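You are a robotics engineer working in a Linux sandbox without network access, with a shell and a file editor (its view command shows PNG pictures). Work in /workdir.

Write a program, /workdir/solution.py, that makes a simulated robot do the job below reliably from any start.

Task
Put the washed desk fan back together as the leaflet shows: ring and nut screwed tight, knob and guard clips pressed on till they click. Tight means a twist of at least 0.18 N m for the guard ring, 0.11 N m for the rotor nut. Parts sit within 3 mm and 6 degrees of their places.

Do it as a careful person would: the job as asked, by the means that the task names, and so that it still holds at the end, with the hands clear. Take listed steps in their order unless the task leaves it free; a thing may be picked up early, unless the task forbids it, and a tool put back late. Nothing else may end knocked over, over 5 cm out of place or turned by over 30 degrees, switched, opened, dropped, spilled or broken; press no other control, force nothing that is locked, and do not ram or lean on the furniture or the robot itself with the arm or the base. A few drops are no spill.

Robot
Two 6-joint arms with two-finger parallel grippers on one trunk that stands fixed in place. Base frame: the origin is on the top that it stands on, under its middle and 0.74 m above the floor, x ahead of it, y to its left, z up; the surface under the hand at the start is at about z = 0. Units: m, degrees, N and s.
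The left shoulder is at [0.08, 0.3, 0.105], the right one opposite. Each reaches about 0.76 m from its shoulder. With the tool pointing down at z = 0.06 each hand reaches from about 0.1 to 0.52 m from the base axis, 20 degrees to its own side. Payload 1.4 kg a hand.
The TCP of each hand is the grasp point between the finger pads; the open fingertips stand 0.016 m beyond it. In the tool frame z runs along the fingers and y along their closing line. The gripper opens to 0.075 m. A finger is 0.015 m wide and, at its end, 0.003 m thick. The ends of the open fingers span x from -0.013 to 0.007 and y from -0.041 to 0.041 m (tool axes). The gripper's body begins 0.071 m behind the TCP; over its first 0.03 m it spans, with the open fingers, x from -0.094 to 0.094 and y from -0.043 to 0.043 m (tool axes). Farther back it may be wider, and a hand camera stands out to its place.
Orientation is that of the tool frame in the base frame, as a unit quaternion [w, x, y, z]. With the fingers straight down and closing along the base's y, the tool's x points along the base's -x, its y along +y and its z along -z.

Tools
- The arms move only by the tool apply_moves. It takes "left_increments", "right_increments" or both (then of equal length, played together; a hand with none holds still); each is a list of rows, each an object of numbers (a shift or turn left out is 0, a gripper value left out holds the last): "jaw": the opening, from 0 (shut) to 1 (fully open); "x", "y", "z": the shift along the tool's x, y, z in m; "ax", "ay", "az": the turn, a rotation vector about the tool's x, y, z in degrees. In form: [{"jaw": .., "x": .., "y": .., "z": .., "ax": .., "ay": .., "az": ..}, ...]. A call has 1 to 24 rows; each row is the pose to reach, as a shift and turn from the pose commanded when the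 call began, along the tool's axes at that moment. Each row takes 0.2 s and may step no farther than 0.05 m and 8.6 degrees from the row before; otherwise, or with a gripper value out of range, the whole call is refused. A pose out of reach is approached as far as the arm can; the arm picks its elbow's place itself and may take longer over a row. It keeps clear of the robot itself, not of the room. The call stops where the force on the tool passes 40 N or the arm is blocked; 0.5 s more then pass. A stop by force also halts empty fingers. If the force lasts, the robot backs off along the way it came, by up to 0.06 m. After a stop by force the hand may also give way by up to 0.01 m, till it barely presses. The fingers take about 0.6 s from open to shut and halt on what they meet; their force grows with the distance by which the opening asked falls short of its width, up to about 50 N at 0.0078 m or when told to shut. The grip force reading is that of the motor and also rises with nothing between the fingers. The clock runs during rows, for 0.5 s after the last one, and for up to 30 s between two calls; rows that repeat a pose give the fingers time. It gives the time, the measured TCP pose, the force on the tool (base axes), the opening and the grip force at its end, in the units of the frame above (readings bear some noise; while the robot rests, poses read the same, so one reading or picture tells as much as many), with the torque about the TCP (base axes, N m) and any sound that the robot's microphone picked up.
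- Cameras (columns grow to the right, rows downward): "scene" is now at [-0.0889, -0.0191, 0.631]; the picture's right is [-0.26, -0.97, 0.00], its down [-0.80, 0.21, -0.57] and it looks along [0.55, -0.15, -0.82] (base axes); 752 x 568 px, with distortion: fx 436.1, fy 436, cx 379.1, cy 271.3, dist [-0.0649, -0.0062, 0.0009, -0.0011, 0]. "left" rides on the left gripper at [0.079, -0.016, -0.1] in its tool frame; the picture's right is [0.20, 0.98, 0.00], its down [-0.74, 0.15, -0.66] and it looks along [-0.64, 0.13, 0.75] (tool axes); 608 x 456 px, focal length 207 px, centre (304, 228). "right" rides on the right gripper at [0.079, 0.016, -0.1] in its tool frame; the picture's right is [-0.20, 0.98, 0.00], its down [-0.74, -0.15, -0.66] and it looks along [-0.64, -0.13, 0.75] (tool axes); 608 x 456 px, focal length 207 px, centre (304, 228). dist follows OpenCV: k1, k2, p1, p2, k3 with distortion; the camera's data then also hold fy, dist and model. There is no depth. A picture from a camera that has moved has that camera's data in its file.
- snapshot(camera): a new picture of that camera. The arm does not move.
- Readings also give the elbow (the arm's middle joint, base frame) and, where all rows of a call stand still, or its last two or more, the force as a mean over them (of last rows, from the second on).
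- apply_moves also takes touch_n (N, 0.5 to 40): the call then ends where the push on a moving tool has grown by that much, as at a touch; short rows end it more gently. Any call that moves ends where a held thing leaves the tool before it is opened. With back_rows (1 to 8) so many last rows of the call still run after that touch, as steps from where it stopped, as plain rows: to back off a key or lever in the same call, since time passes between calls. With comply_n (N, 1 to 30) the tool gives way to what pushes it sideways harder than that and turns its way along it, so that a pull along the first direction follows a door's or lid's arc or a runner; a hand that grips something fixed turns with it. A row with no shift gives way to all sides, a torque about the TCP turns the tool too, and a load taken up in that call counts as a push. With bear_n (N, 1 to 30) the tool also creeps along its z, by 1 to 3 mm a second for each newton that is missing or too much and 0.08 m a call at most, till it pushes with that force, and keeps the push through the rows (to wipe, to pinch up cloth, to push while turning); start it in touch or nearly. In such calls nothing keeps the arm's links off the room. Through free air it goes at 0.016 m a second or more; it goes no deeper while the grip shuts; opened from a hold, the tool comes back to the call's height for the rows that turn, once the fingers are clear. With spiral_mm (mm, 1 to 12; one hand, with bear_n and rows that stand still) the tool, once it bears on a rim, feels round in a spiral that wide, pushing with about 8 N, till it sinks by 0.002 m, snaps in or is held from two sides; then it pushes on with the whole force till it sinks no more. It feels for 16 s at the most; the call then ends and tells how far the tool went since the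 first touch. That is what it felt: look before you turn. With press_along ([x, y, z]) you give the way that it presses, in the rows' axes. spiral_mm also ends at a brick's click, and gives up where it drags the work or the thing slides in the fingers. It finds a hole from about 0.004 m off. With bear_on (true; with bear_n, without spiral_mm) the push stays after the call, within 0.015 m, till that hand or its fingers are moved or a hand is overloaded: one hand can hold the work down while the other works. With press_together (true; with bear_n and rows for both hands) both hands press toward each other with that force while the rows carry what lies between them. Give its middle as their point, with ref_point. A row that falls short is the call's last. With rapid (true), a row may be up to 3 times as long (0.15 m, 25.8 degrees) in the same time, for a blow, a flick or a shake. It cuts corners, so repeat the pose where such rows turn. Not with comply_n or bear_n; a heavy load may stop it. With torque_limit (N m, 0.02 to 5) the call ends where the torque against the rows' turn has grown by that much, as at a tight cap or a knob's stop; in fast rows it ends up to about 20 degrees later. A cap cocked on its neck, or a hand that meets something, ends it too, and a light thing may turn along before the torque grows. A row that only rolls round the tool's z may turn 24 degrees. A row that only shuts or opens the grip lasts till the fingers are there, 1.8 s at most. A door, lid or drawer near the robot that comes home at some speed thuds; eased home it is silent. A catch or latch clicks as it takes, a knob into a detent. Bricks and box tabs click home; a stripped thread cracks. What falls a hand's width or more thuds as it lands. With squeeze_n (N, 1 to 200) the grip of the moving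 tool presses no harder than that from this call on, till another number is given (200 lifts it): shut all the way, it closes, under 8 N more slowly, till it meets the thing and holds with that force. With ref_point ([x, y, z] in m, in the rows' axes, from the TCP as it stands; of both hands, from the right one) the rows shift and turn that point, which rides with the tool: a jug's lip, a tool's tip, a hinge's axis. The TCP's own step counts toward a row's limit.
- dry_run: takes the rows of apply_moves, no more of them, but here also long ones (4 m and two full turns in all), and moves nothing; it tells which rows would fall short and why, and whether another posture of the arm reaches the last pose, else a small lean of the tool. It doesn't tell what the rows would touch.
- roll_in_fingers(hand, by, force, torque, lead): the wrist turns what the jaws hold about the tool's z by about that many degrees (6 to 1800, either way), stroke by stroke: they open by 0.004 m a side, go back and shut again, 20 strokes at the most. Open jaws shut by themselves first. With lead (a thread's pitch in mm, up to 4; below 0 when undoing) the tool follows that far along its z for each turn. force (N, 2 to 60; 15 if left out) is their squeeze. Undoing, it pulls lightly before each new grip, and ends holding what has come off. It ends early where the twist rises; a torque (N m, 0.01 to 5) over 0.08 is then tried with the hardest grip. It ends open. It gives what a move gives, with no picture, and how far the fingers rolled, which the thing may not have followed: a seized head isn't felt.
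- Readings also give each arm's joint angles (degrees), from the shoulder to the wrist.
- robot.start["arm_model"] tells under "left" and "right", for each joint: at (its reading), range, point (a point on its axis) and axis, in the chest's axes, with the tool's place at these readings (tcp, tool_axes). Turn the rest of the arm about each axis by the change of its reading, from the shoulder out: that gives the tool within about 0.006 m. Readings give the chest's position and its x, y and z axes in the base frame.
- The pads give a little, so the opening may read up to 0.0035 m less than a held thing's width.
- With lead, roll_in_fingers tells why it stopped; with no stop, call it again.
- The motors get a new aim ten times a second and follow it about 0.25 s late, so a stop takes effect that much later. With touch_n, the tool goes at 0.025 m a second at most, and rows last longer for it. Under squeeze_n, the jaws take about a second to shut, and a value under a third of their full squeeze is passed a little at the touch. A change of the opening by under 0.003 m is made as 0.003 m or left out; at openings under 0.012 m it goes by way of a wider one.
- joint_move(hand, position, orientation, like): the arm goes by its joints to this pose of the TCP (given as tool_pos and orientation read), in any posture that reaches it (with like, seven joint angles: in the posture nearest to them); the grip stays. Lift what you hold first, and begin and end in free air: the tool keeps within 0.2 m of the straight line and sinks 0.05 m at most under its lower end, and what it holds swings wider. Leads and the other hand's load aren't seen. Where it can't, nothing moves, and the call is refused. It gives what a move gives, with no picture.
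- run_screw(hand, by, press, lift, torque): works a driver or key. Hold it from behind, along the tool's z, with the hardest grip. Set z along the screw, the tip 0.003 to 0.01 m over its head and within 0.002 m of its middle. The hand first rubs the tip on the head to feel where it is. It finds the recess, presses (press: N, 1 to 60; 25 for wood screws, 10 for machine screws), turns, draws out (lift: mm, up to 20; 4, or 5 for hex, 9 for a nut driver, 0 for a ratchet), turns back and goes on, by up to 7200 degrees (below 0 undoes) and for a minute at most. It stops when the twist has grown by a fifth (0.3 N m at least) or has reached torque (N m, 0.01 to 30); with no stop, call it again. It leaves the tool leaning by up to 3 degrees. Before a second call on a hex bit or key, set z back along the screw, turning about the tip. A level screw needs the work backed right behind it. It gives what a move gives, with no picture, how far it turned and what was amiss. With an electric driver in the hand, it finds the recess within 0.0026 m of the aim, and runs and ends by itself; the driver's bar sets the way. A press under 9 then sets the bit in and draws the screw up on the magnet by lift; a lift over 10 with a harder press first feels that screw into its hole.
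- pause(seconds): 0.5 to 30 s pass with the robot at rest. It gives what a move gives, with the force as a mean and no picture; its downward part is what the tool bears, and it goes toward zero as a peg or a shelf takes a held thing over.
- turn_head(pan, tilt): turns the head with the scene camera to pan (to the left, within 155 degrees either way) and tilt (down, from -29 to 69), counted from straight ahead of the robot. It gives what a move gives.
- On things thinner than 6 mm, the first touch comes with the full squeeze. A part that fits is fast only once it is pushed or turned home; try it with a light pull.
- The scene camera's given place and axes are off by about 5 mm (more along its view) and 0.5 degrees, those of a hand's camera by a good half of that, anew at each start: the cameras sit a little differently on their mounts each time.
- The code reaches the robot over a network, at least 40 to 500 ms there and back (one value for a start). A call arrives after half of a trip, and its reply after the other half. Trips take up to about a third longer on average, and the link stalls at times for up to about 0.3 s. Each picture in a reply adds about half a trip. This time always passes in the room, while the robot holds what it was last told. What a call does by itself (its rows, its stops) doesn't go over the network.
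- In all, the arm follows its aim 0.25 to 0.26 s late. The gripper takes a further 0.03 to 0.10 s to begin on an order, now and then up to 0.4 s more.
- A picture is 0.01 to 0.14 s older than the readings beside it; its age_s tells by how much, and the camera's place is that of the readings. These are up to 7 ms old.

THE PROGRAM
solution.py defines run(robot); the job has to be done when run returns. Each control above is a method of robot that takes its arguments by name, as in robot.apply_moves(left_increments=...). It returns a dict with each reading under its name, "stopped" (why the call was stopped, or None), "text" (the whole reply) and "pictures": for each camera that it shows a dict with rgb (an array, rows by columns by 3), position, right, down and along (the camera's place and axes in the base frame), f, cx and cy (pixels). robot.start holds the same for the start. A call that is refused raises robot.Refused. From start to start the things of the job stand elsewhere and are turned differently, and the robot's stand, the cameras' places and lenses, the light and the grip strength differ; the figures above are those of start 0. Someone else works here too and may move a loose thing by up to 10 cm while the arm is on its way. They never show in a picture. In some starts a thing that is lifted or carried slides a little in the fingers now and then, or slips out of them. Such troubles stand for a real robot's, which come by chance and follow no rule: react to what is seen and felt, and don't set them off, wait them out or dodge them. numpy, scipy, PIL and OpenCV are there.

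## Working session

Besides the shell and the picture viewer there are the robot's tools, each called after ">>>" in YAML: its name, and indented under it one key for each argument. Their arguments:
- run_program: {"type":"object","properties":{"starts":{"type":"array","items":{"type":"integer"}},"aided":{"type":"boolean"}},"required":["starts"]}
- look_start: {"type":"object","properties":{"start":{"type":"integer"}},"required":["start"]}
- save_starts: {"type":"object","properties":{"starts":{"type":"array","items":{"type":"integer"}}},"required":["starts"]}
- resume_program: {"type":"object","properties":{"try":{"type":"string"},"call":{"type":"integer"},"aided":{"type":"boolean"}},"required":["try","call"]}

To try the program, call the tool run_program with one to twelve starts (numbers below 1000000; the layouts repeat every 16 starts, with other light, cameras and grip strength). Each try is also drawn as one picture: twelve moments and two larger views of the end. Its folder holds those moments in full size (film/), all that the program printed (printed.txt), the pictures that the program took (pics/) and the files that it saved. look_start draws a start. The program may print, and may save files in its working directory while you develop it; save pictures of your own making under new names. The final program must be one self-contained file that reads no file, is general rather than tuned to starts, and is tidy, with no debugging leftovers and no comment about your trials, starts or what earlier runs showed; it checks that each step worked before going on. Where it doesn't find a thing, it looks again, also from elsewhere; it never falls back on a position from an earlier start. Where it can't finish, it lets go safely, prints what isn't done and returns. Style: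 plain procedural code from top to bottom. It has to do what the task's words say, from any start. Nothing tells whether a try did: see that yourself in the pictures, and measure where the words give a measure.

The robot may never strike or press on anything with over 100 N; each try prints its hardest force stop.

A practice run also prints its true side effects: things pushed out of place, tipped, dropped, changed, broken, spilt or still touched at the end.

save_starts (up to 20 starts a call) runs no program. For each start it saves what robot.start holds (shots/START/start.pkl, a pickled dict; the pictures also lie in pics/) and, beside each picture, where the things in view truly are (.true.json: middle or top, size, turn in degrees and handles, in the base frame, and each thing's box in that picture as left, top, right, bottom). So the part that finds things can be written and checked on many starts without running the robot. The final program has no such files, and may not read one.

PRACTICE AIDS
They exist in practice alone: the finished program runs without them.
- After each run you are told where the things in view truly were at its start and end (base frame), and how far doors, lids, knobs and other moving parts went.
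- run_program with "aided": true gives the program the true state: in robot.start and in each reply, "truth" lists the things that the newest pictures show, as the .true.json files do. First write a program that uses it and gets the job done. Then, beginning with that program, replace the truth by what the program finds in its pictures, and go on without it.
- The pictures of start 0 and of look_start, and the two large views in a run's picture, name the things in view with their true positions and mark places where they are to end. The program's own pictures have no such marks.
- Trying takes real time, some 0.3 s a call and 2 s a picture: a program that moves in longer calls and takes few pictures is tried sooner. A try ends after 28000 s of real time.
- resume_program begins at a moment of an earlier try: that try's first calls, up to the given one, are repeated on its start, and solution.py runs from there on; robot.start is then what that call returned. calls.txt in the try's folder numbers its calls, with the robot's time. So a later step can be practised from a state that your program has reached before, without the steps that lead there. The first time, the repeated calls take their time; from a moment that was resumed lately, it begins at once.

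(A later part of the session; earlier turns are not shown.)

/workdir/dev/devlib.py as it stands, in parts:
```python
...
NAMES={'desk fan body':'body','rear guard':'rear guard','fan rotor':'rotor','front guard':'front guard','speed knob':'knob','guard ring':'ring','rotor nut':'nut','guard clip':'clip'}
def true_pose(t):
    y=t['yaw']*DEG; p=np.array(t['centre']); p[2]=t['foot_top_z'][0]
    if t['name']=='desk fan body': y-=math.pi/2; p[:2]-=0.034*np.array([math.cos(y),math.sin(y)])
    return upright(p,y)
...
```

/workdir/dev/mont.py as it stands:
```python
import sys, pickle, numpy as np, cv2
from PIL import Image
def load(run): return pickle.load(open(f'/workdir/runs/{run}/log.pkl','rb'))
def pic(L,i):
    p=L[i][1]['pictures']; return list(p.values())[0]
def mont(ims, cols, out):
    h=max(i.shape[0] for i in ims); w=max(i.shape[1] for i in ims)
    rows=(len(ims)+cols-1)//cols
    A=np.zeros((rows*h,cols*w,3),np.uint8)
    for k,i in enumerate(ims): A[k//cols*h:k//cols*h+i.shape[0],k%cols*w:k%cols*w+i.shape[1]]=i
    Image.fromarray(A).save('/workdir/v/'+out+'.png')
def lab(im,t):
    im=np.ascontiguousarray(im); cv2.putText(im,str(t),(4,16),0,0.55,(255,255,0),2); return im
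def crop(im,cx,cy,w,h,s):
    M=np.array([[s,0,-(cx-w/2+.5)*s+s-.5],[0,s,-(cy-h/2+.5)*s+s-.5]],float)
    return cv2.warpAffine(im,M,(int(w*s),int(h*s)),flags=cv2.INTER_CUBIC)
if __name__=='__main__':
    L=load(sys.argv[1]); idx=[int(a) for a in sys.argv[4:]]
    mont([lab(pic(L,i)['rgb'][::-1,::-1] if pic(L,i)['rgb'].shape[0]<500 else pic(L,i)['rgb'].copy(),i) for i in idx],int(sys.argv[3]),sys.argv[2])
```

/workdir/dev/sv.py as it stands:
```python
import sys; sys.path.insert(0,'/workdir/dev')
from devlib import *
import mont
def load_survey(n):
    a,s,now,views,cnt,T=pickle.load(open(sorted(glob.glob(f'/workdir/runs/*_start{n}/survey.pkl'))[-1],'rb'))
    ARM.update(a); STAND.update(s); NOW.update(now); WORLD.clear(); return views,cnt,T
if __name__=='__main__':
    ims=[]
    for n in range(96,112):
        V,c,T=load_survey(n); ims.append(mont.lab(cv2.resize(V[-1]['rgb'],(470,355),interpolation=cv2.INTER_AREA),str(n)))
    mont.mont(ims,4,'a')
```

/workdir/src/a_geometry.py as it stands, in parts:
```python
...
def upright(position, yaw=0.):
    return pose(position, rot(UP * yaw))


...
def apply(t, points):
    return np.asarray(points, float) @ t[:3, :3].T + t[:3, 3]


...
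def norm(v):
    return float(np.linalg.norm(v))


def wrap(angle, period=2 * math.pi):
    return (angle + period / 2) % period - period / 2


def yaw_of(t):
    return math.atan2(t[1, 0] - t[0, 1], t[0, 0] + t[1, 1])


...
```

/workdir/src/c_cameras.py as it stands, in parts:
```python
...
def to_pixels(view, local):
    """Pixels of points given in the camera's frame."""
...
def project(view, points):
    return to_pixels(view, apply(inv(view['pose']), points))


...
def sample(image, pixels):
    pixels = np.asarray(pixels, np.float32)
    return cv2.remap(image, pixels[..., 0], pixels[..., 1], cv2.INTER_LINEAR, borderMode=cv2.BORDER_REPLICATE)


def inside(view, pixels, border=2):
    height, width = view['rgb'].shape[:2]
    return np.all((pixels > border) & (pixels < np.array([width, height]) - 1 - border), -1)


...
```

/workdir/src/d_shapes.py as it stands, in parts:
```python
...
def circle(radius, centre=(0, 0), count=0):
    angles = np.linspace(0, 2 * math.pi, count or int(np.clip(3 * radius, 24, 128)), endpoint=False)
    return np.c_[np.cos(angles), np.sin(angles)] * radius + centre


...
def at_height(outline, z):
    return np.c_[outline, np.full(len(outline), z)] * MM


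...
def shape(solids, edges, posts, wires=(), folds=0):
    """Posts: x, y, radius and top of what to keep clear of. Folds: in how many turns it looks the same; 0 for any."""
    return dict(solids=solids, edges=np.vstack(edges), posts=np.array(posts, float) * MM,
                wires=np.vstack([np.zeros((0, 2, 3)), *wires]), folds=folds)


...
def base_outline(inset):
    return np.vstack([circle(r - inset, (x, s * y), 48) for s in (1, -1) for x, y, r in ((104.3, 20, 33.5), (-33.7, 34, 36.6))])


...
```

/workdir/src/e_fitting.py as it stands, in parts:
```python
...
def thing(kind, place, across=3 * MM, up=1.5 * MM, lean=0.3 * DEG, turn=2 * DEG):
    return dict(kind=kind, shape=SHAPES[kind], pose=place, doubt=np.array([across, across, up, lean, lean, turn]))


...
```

View /workdir/v/a.png

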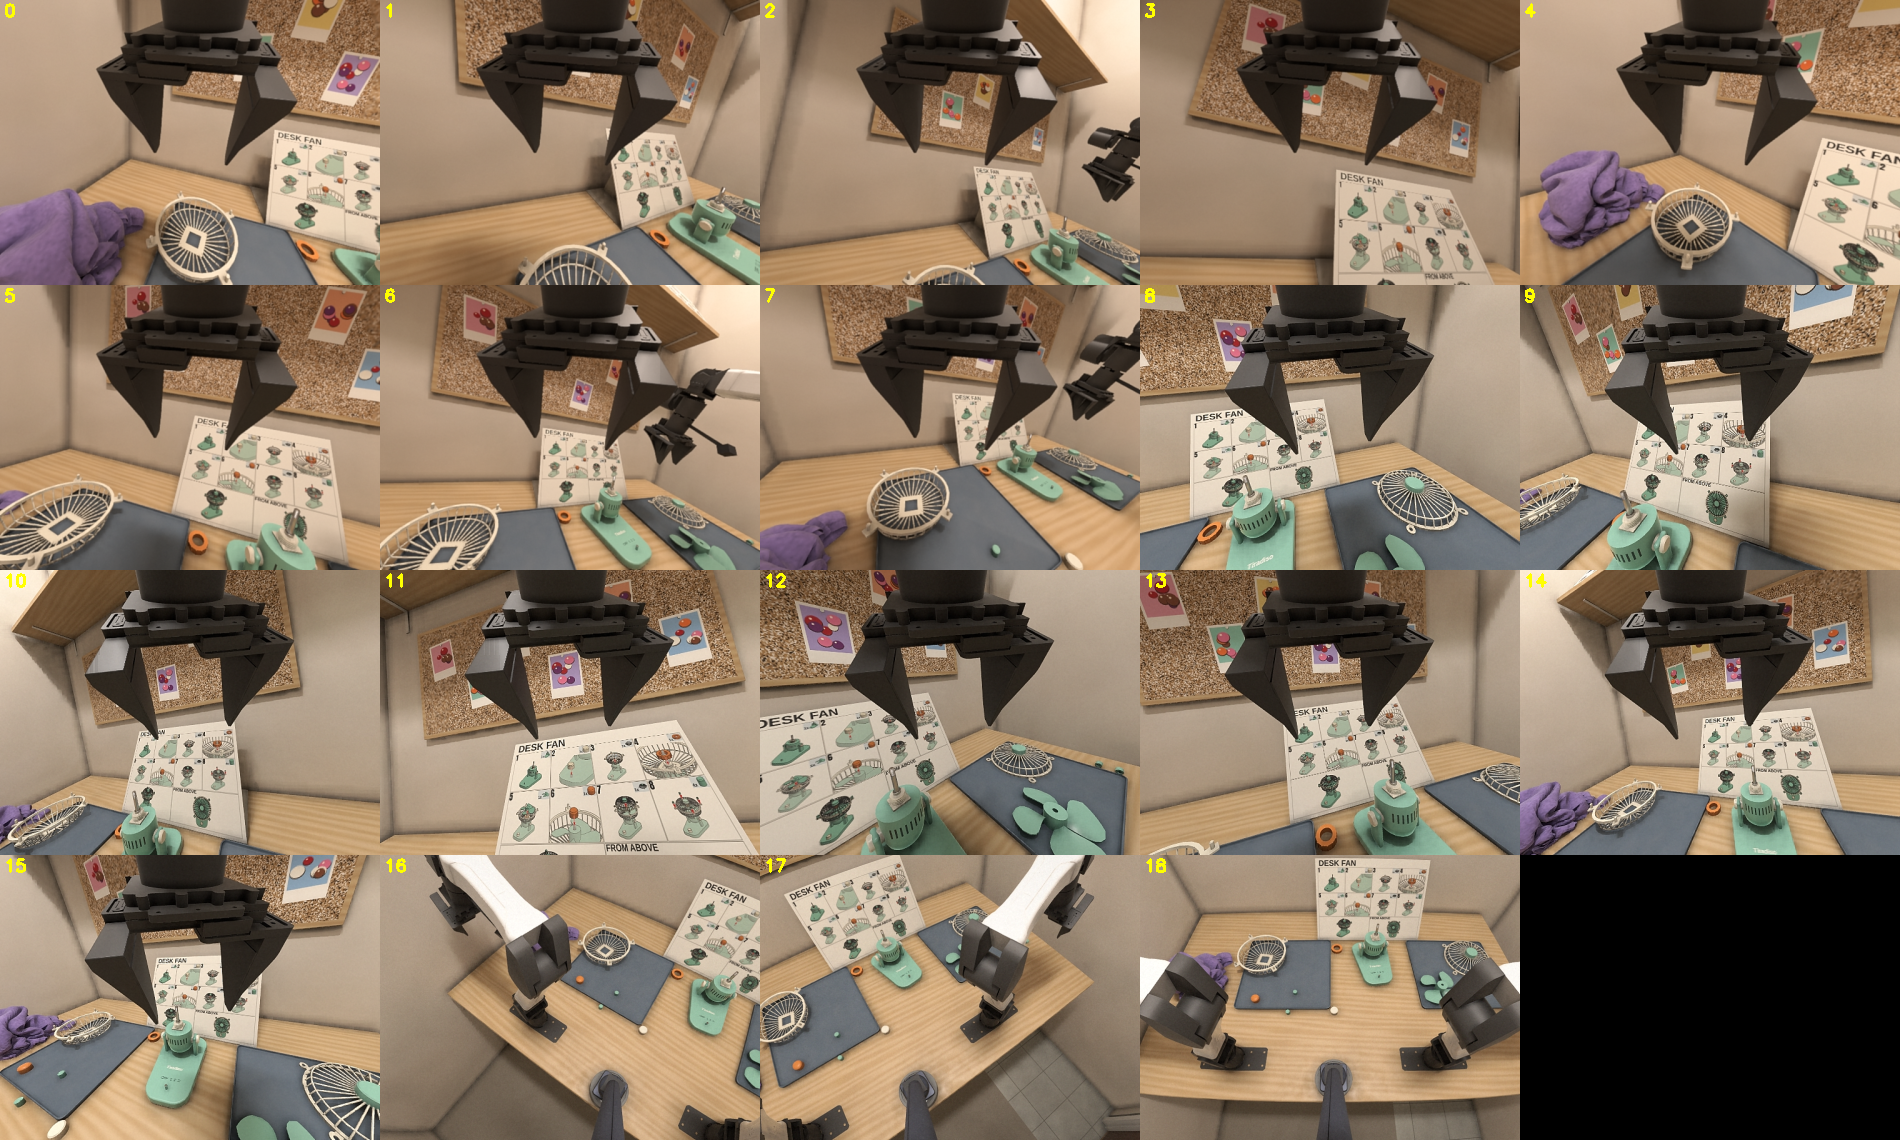

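```bash
cd /workdir; cat > dev/t_col.py <<'E'
import sys; sys.path.insert(0,'dev')
from sv import *
R={}
def ch(p): l=np.log(np.asarray(p,float)+6); return np.stack([l[...,0]-l[...,1],l[...,2]-l[...,1],l[...,1]],-1)
for n in range(96,112):
    V,c,T=load_survey(n); line=str(n)
    for name,ks in (('left',[0,4,7]),('right',[8,12,15]),('scene',[18])):
        W=[]
        for k in ks:
            v=V[k]; g=np.array([(x,y,0) for x in np.arange(0.05,0.62,0.01) for y in np.arange(-0.6,0.6,0.01)])
            p=project(v,g); ok=inside(v,p)&(apply(inv(v['pose']),g)[:,2]>0.05); c=ch(sample(v['rgb'],p[ok][None])[0]); W.append(c[(c[:,0]>0.08)&(c[:,1]<-0.2)&(c[:,2]>4.2)])
        w=np.median(np.vstack(W),0); line+=' %s %s'%(name,w)
        for k in ks:
            v=V[k]; sm=cv2.blur(v['rgb'],(3,3))
            for t in T:
                kind=NAMES.get(t['name'],t['name']); P=np.array(t['centre']); P[2]=t['foot_top_z'][1] if 'foot_top_z' in t else 0
                if kind=='ring': P[0]+=0.017
                if kind=='rotor': P[0]+=0.012
                if kind=='body': P=apply(true_pose(t),[0.08,0.03,0.02])
                if 'tray' in kind: kind='tray'; P=np.array(t['centre'])+[-0.03,-0.02,0]
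                if kind in('rear guard','desk fan leaflet'): continue
                p=project(v,P)
                if inside(v,p) and apply(inv(v['pose']),P)[2]>0.05:
                    c=ch(sample(sm,p[None,None])[0,0]); R.setdefault((kind,name=='scene'),[]).append(c-w)
    print(line)
for k,x in sorted(R.items()): print(k,len(x),*[np.percentile(np.array(x)[:,i],[15,30,50,70,85]) for i in range(3)])
E
python dev/t_col.py
```

```text
96 left [ 0.16 -0.28  5.08] right [ 0.15 -0.27  4.94] scene [ 0.15 -0.27  4.95]
97 left [ 0.2  -0.32  5.01] right [ 0.2  -0.32  4.88] scene [ 0.2  -0.31  5.04]
98 left [ 0.16 -0.34  5.01] right [ 0.19 -0.36  4.86] scene [ 0.15 -0.32  5.  ]
99 left [ 0.16 -0.31  4.85] right [ 0.17 -0.3   5.06] scene [ 0.24 -0.35  5.09]
100 left [ 0.16 -0.27  5.22] right [ 0.12 -0.29  4.96] scene [ 0.16 -0.3   5.  ]
101 left [ 0.23 -0.34  4.98] right [ 0.21 -0.33  5.  ] scene [ 0.2  -0.32  4.96]
102 left [ 0.2  -0.33  5.14] right [ 0.2  -0.33  5.11] scene [ 0.17 -0.32  5.11]
103 left [ 0.19 -0.31  5.02] right [ 0.15 -0.3   5.11] scene [ 0.17 -0.25  5.19]
104 left [ 0.26 -0.36  4.9 ] right [ 0.22 -0.32  4.86] scene [ 0.18 -0.31  4.96]
105 left [ 0.18 -0.33  5.04] right [ 0.22 -0.35  5.02] scene [ 0.23 -0.35  4.98]
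106 left [ 0.23 -0.33  5.09] right [ 0.19 -0.3   5.14] scene [ 0.2  -0.3   5.12]
107 left [ 0.19 -0.32  4.93] right [ 0.24 -0.35  4.86] scene [ 0.15 -0.31  5.06]
108 left [ 0.16 -0.24  5.12] right [ 0.15 -0.24  5.19] scene [ 0.17 -0.25  5.08]
109 left [ 0.13 -0.26  5.02] right [ 0.17 -0.24  5.02] scene [ 0.18 -0.25  5.2 ]
110 left [ 0.19 -0.25  5.06] right [ 0.24 -0.3   4.84] scene [ 0.17 -0.23  5.1 ]
111 left [ 0.23 -0.34  5.02] right [ 0.19 -0.31  5.03] scene [ 0.18 -0.29  5.06]
('body', False) 46 [-0.43 -0.43 -0.42 -0.42 -0.41] [0.16 0.16 0.17 0.18 0.18] [0.09 0.16 0.19 0.21 0.24]
('body', True) 16 [-0.44 -0.43 -0.43 -0.42 -0.42] [0.15 0.15 0.16 0.16 0.17] [0.16 0.16 0.17 0.18 0.18]
('clip', False) 125 [-0.41 -0.39 -0.36 -0.33 -0.28] [0.14 0.18 0.19 0.22 0.25] [-0.2  -0.05  0.07  0.15  0.2 ]
('clip', True) 63 [-0.38 -0.37 -0.34 -0.19 -0.11] [0.15 0.18 0.19 0.22 0.24] [-0.74 -0.32 -0.03  0.05  0.15]
('daisy t-shirt', False) 40 [-0.03 -0.01 -0.    0.01  0.05] [0.55 0.59 0.61 0.64 0.67] [-1.44 -0.9  -0.72 -0.61 -0.44]
('daisy t-shirt', True) 13 [-0.14 -0.13 -0.11 -0.11 -0.04] [0.18 0.21 0.21 0.22 0.23] [-1.31 -1.03 -0.99 -0.83 -0.44]
('front guard', False) 61 [-0.43 -0.42 -0.42 -0.4  -0.32] [0.15 0.16 0.17 0.17 0.18] [0.05 0.15 0.19 0.21 0.24]
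('front guard', True) 16 [-0.42 -0.42 -0.42 -0.41 -0.41] [0.15 0.15 0.16 0.16 0.17] [0.13 0.14 0.15 0.16 0.17]
('knob', False) 34 [-0.14 -0.13 -0.13 -0.12 -0.11] [0.18 0.19 0.2  0.2  0.21] [0.21 0.28 0.35 0.39 0.41]
('knob', True) 16 [-0.13 -0.13 -0.12 -0.12 -0.11] [0.17 0.18 0.18 0.19 0.2 ] [0.19 0.26 0.33 0.34 0.35]
('nut', False) 43 [0.15 0.18 0.27 0.29 0.31] [-0.31 -0.28 -0.2  -0.05  0.03] [-0.29 -0.2  -0.17 -0.12 -0.09]
('nut', True) 16 [0.2  0.23 0.25 0.28 0.31] [-0.3  -0.28 -0.21 -0.14 -0.09] [-0.2  -0.18 -0.17 -0.16 -0.15]
('ring', False) 65 [-0.16 -0.06  0.07  0.13  0.21] [-0.07 -0.03  0.07  0.21  0.27] [-0.4  -0.31 -0.23 -0.17 -0.07]
('ring', True) 16 [-0.03  0.01  0.09  0.13  0.16] [-0.09 -0.02  0.04  0.17  0.2 ] [-0.38 -0.37 -0.24 -0.23 -0.21]
('rotor', False) 37 [-0.42 -0.42 -0.41 -0.39 -0.37] [0.13 0.16 0.17 0.18 0.19] [-0.07  0.    0.13  0.21  0.25]
('rotor', True) 16 [-0.42 -0.41 -0.41 -0.39 -0.38] [0.16 0.17 0.17 0.19 0.19] [-0.17 -0.13  0.02  0.14  0.15]
('tray', False) 64 [-0.25 -0.24 -0.23 -0.22 -0.21] [0.3  0.33 0.35 0.35 0.36] [-0.66 -0.49 -0.43 -0.34 -0.29]
('tray', True) 22 [-0.25 -0.24 -0.23 -0.23 -0.13] [0.23 0.33 0.34 0.35 0.35] [-0.83 -0.5  -0.45 -0.36 -0.33]
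```

```bash
cd /workdir; cat > src/h_survey.py <<'E'


# ------------------------------------------------------------------ survey
# A part is found where dots inside it show its colours and dots round it show table or tray.

TRAY_FLOOR = 0.005
TONES = dict(wood=(0, 0), tray=(-0.23, 0.35), green=(-0.39, 0.17), orange=(0.24, -0.15), cream=(-0.125, 0.19),
             cloth=(0, 0.6))    # log red and log blue over green, beyond those of the table's wood
TABLE = np.array([(x, y, 0) for x in np.arange(0.08, 0.62, 0.003) for y in np.arange(-0.78, 0.78, 0.003)])


def dots(radius, z, count=8, angles=None):
    angles = np.arange(count) * 2 * math.pi / count if angles is None else np.radians(np.add.outer([0, 90, 180, 270], angles)).ravel()
    return at_height(np.c_[np.cos(angles), np.sin(angles)] * radius, z)


def base_dots(inset, z):
    outline = base_outline(inset)
    corner = outline[(outline @ circle(1, count=12).T).argmax(0)]
    return at_height(np.vstack([corner, (corner + np.roll(corner, 1, 0)) / 2]), z)


LOOKS = {
    'body': [('green', dots(28, 18)), ('green', base_dots(8, 18)), ('green', dots(30, 100)), ('floor', base_dots(-14, 10))],
    'front guard': [('green', dots(16, 46)), ('cream', dots(88, 4, 20)), ('cream', dots(107, 3, angles=[43, 47])),
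                    ('floor', dots(102, 3, angles=[0, 25, 65]))],
    'rear guard': [('cream', dots(88, 45, 16)), ('cream', np.vstack([dots(22, 3, 4), dots(31, 3, angles=[45])])),
                   ('cream', dots(101, 46, angles=[43, 47])), ('floor', np.vstack([dots(102, 45, angles=[0, 25, 65]), dots(7, 2, 4)]))],
    'rotor': [('green', dots(12, 28)), ('green', np.vstack([dots(60, 8, angles=[-10, 10, 30]), dots(35, 10, angles=[5])])),
              ('floor', np.vstack([dots(64, 8, angles=[55]), dots(90, 8, 12)]))],
    'ring': [('orange', dots(17.5, 9, 10)), ('floor', dots(32, 6, 12))],
    'nut': [('orange', np.vstack([dots(10, 12), dots(3, 12, 3)])), ('floor', dots(26, 10, 12))],
    'knob': [('cream', np.vstack([dots(8.5, 14), dots(3, 14, 3)])), ('floor', dots(23, 8, 12))],
    'clip': [('green', dots(4, 9, 6)), ('floor', dots(16, 7, 10))]}


def read_map(view, image, points):
    """The image's values where these points of the room are seen; nought where they are not."""
    local = apply(inv(view['pose']), np.reshape(points, (-1, 3)))
    pixels = to_pixels(view, local)
    seen = inside(view, pixels) & (local[:, 2] > 0.03)
    columns, rows = np.round(pixels * seen[:, None]).astype(int).T
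    return (image[rows, columns].T * seen).T.reshape(np.shape(points)[:-1] + image.shape[2:])


def colour_maps(view):
    """How much each pixel looks like each of the tones."""
    log = np.log(cv2.GaussianBlur(view['rgb'].astype(np.float32), (0, 0), 0.7) + 6)
    tone = np.stack([log[..., 0] - log[..., 1], log[..., 2] - log[..., 1], log[..., 1]], -1)
    table = read_map(view, tone, TABLE[::23])
    table = table[(table[:, 0] > 0.08) & (table[:, 1] < -0.2)]
    tone -= np.median(table, 0) if len(table) > 30 else np.array([0.19, -0.3, 5.], np.float32)
    near = np.stack([-((tone[..., :2] - np.float32(t)) ** 2).sum(2) / (2 * 0.06 ** 2) for t in TONES.values()])
    near = np.exp(near - near.max(0))
    maps = dict(zip(TONES, near / near.sum(0)))
    maps['cream'] *= np.clip((tone[..., 2] + 0.1) / 0.2, 0, 1)
    maps['floor'] = maps['wood'] + maps['tray']
    return maps


def blank_out(view, place, solids):
    """Makes the view's colour maps silent on what these solids cover."""
    for points in solids:
        local = apply(inv(view['pose']) @ place, points)
        if local[:, 2].max() > 0.02:
            hull = cv2.convexHull(np.int32(np.clip(to_pixels(view, np.maximum(local, [-9, -9, 0.02])), -9000, 9000)))
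            covered = cv2.dilate(cv2.fillConvexPoly(np.zeros(view['rgb'].shape[:2], np.uint8), hull, 1), np.ones((3, 3)))
            for image in view['maps'].values():
                image[covered > 0] = 0


def claim(views, item):
    solids = [s['points'] for s in item['shape']['solids']]
    wired = np.vstack([item['shape']['edges'][:, 0], item['shape']['wires'][:, 0]])
    for view in views:
        blank_out(view, item['pose'], solids + ([wired] if len(item['shape']['wires']) else []))


def likeness(views, groups, places, yaw=0.):
    """How well the dots agree with the views, for a part at each of these places: from -1 to 1."""
    total, weight = 0., 0.3
    for view in views:
        maps, votes = view['maps'], []
        for colour, points in groups:
            against = maps[groups[0][0] if colour == 'floor' else 'floor']
            votes.append(read_map(view, maps[colour] - against, places[:, None] + points @ rot(UP * yaw).T))
        heard = np.min([np.abs(v).mean(1) for v in votes], 0)
        total, weight = total + heard * np.mean([v.mean(1) for v in votes], 0), weight + heard
    return total / weight


def floor_under(views, place, radius):
    tray, wood = (sum(read_map(v, v['maps'][tone], place * [1, 1, 0] + dots(radius / MM, 2, 16)).sum() for v in views)
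                  for tone in ('tray', 'wood'))
    return TRAY_FLOOR * (tray > wood)


def spot_part(views, kind):
    """The likeliest place of a part of this kind, as a thing, and how likely it is."""
    groups, folds = LOOKS[kind], SHAPES[kind]['folds']
    places = TABLE + UP * (0. if kind == 'body' else 0.003)
    shows = sum(read_map(v, cv2.blur(v['maps'][groups[0][0]], (3, 3)), places + groups[0][1][0]) for v in views)
    places = places[shows > 0.15]
    if not len(places):
        return None, 0.
    if folds:
        places = places[np.argsort(-likeness(views, groups[:1], places))[:1500 if kind == 'body' else 400]]
    yaws = np.arange(0, 360 / folds, 6 if folds == 4 else 10) * DEG if folds else [0.]
    merits = np.array([likeness(views, groups, places, yaw) for yaw in yaws])
    turn, best = np.unravel_index(merits.argmax(), merits.shape)
    radius = min(0.05, SHAPES[kind]['posts'][:, 2].max() + 0.004)
    height = 0. if kind == 'body' else TRAY_FLOOR if folds else floor_under(views, places[best], radius)
    return thing(kind, upright([*places[best, :2], height], yaws[turn])), float(merits.max())
E
cat > dev/t_sv.py <<'E'
import sys; sys.path.insert(0,'dev')
from sv import *
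for n in (map(int,sys.argv[1:]) if sys.argv[1:] else range(96,112)):
    V,c,T=load_survey(n); t0=time.time()
    views=[V[k] for k in (0,4,7,8,12,15,18)]
    for v in views: v['maps']=colour_maps(v)
    out=[]
    for kind in list(LOOKS)+['clip']*4:
        it,m=spot_part(views,kind)
        if it is None: continue
        tt=[true_pose(t) for t in T if NAMES.get(t['name'])==kind]
        if tt:
            tp=min(tt,key=lambda p:norm(p[:2,3]-it['pose'][:2,3])); d=norm(tp[:2,3]-it['pose'][:2,3])*1e3; f=SHAPES[kind]['folds']
            out.append('%s %.2f %.0f%s%s'%(kind[:5],m,d,'/%.0f'%(wrap(yaw_of(tp)-yaw_of(it['pose']),2*math.pi/f)/DEG) if f else '','' if abs(tp[2,3]-it['pose'][2,3])<0.0035 else '!z'))
        else: out.append('%s %.2f ?'%(kind[:5],m))
        claim(views,it)
    print(n,'%.0fs'%(time.time()-t0),' | '.join(out))
E
python dev/t_sv.py
```

```text
96 4s body 0.73 4/-3 | front 0.54 3/0 | rear  0.46 487/-5 | rotor 0.58 7/5 | ring 0.84 1 | nut 0.83 2 | knob 0.76 5 | clip 0.86 4 | clip 0.84 3 | clip 0.71 3 | clip 0.70 4 | clip 0.54 171
97 4s body 0.72 4/-5 | front 0.50 2/0 | rear  0.68 2/-1 | rotor 0.69 3/-1 | ring 0.85 2 | nut 0.82 6 | knob 0.70 4 | clip 0.80 4 | clip 0.78 4 | clip 0.66 11 | clip 0.57 6 | clip 0.46 244
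98 4s body 0.80 4/0 | front 0.58 2/0 | rear  0.73 5/-2 | rotor 0.71 9/-1 | ring 0.82 4 | nut 0.82 4 | knob 0.82 4 | clip 0.87 4 | clip 0.78 2 | clip 0.72 6 | clip 0.72 4 | clip 0.48 238
99 4s body 0.69 4/0 | front 0.54 1/0 | rear  0.61 5/1 | rotor 0.78 8/-1 | ring 0.90 2 | nut 0.90 4 | knob 0.71 1 | clip 0.87 4 | clip 0.87 4 | clip 0.77 6 | clip 0.72 1 | clip 0.48 164
100 4s body 0.77 5/-3 | front 0.52 4/0 | rear  0.45 501/6 | rotor 0.86 8/-1 | ring 0.91 5 | nut 0.85 7 | knob 0.75 4 | clip 0.82 6 | clip 0.77 4 | clip 0.75 2 | clip 0.62 7 | clip 0.41 219
101 4s body 0.72 4/-3 | front 0.60 1/0 | rear  0.65 0/0 | rotor 0.86 2/-1 | ring 0.86 2 | nut 0.90 1 | knob 0.72 3 | clip 0.83 1 | clip 0.82 2 | clip 0.82 3 | clip 0.78 4 | clip 0.49 151
102 4s body 0.80 4/0 | front 0.52 3/0 | rear  0.56 1/-1 | rotor 0.73 2/-1 | ring 0.83 1 | nut 0.82 6 | knob 0.85 2 | clip 0.85 1 | clip 0.78 3 | clip 0.70 5 | clip 0.50 4 | clip 0.48 238
103 4s body 0.72 4/2 | front 0.42 6/0 | rear  0.40 482/-6 | rotor 0.85 6/-1 | ring 0.85 5 | nut 0.89 6 | knob 0.63 5 | clip 0.87 9 | clip 0.83 4 | clip 0.77 7 | clip 0.65 6 | clip 0.47 127
104 4s body 0.71 4/-5 | front 0.54 11/0 | rear  0.65 7/1 | rotor 0.65 9/-1 | ring 0.84 4 | nut 0.81 4 | knob 0.75 3 | clip 0.86 7 | clip 0.79 2 | clip 0.71 9!z | clip 0.69 10 | clip 0.47 164
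105 4s body 0.68 4/-1 | front 0.53 5/0 | rear  0.56 4/3 | rotor 0.76 6/-1 | ring 0.93 7 | nut 0.88 2 | knob 0.77 6 | clip 0.87 6 | clip 0.78 6 | clip 0.74 9 | clip 0.72 5 | clip 0.49 148
106 4s body 0.70 3/-2 | front 0.51 6/0 | rear  0.63 7/3 | rotor 0.75 9/-1 | ring 0.77 7 | nut 0.85 4 | knob 0.77 4 | clip 0.87 5 | clip 0.82 4 | clip 0.66 7 | clip 0.59 7 | clip 0.47 344!z
107 4s body 0.81 6/2 | front 0.51 1/0 | rear  0.57 4/-1 | rotor 0.79 5/-1 | ring 0.76 7 | nut 0.89 5 | knob 0.79 7 | clip 0.80 11 | clip 0.78 4 | clip 0.75 1 | clip 0.48 224!z | clip 0.44 164
108 3s body 0.68 8/3 | front 0.59 3/0 | rear  0.65 4/3 | rotor 0.70 7/-7 | ring 0.91 1 | nut 0.88 5 | knob 0.75 5 | clip 0.78 3 | clip 0.77 3 | clip 0.74 4 | clip 0.73 5 | clip 0.50 131
109 4s body 0.71 6/2 | front 0.57 4/0 | rear  0.68 4/0 | rotor 0.89 6/-7 | ring 0.86 6 | nut 0.83 7 | knob 0.85 5 | clip 0.81 7 | clip 0.76 5 | clip 0.72 8 | clip 0.69 4 | clip 0.39 216
110 4s body 0.69 3/-3 | front 0.27 506/12 | rear  0.32 6/-1 | rotor 0.87 9/-7 | ring 0.70 5 | nut 0.66 5 | knob 0.44 3 | clip 0.77 6 | clip 0.75 3 | clip 0.74 6 | clip 0.70 4 | clip 0.42 190
111 4s body 0.79 5/5 | front 0.47 1/2 | rear  0.43 380/8 | rotor 0.76 4/-5 | ring 0.88 1 | nut 0.88 3 | knob 0.85 2 | clip 0.80 6 | clip 0.78 6 | clip 0.67 8 | clip 0.40 3 | clip 0.34 6
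```

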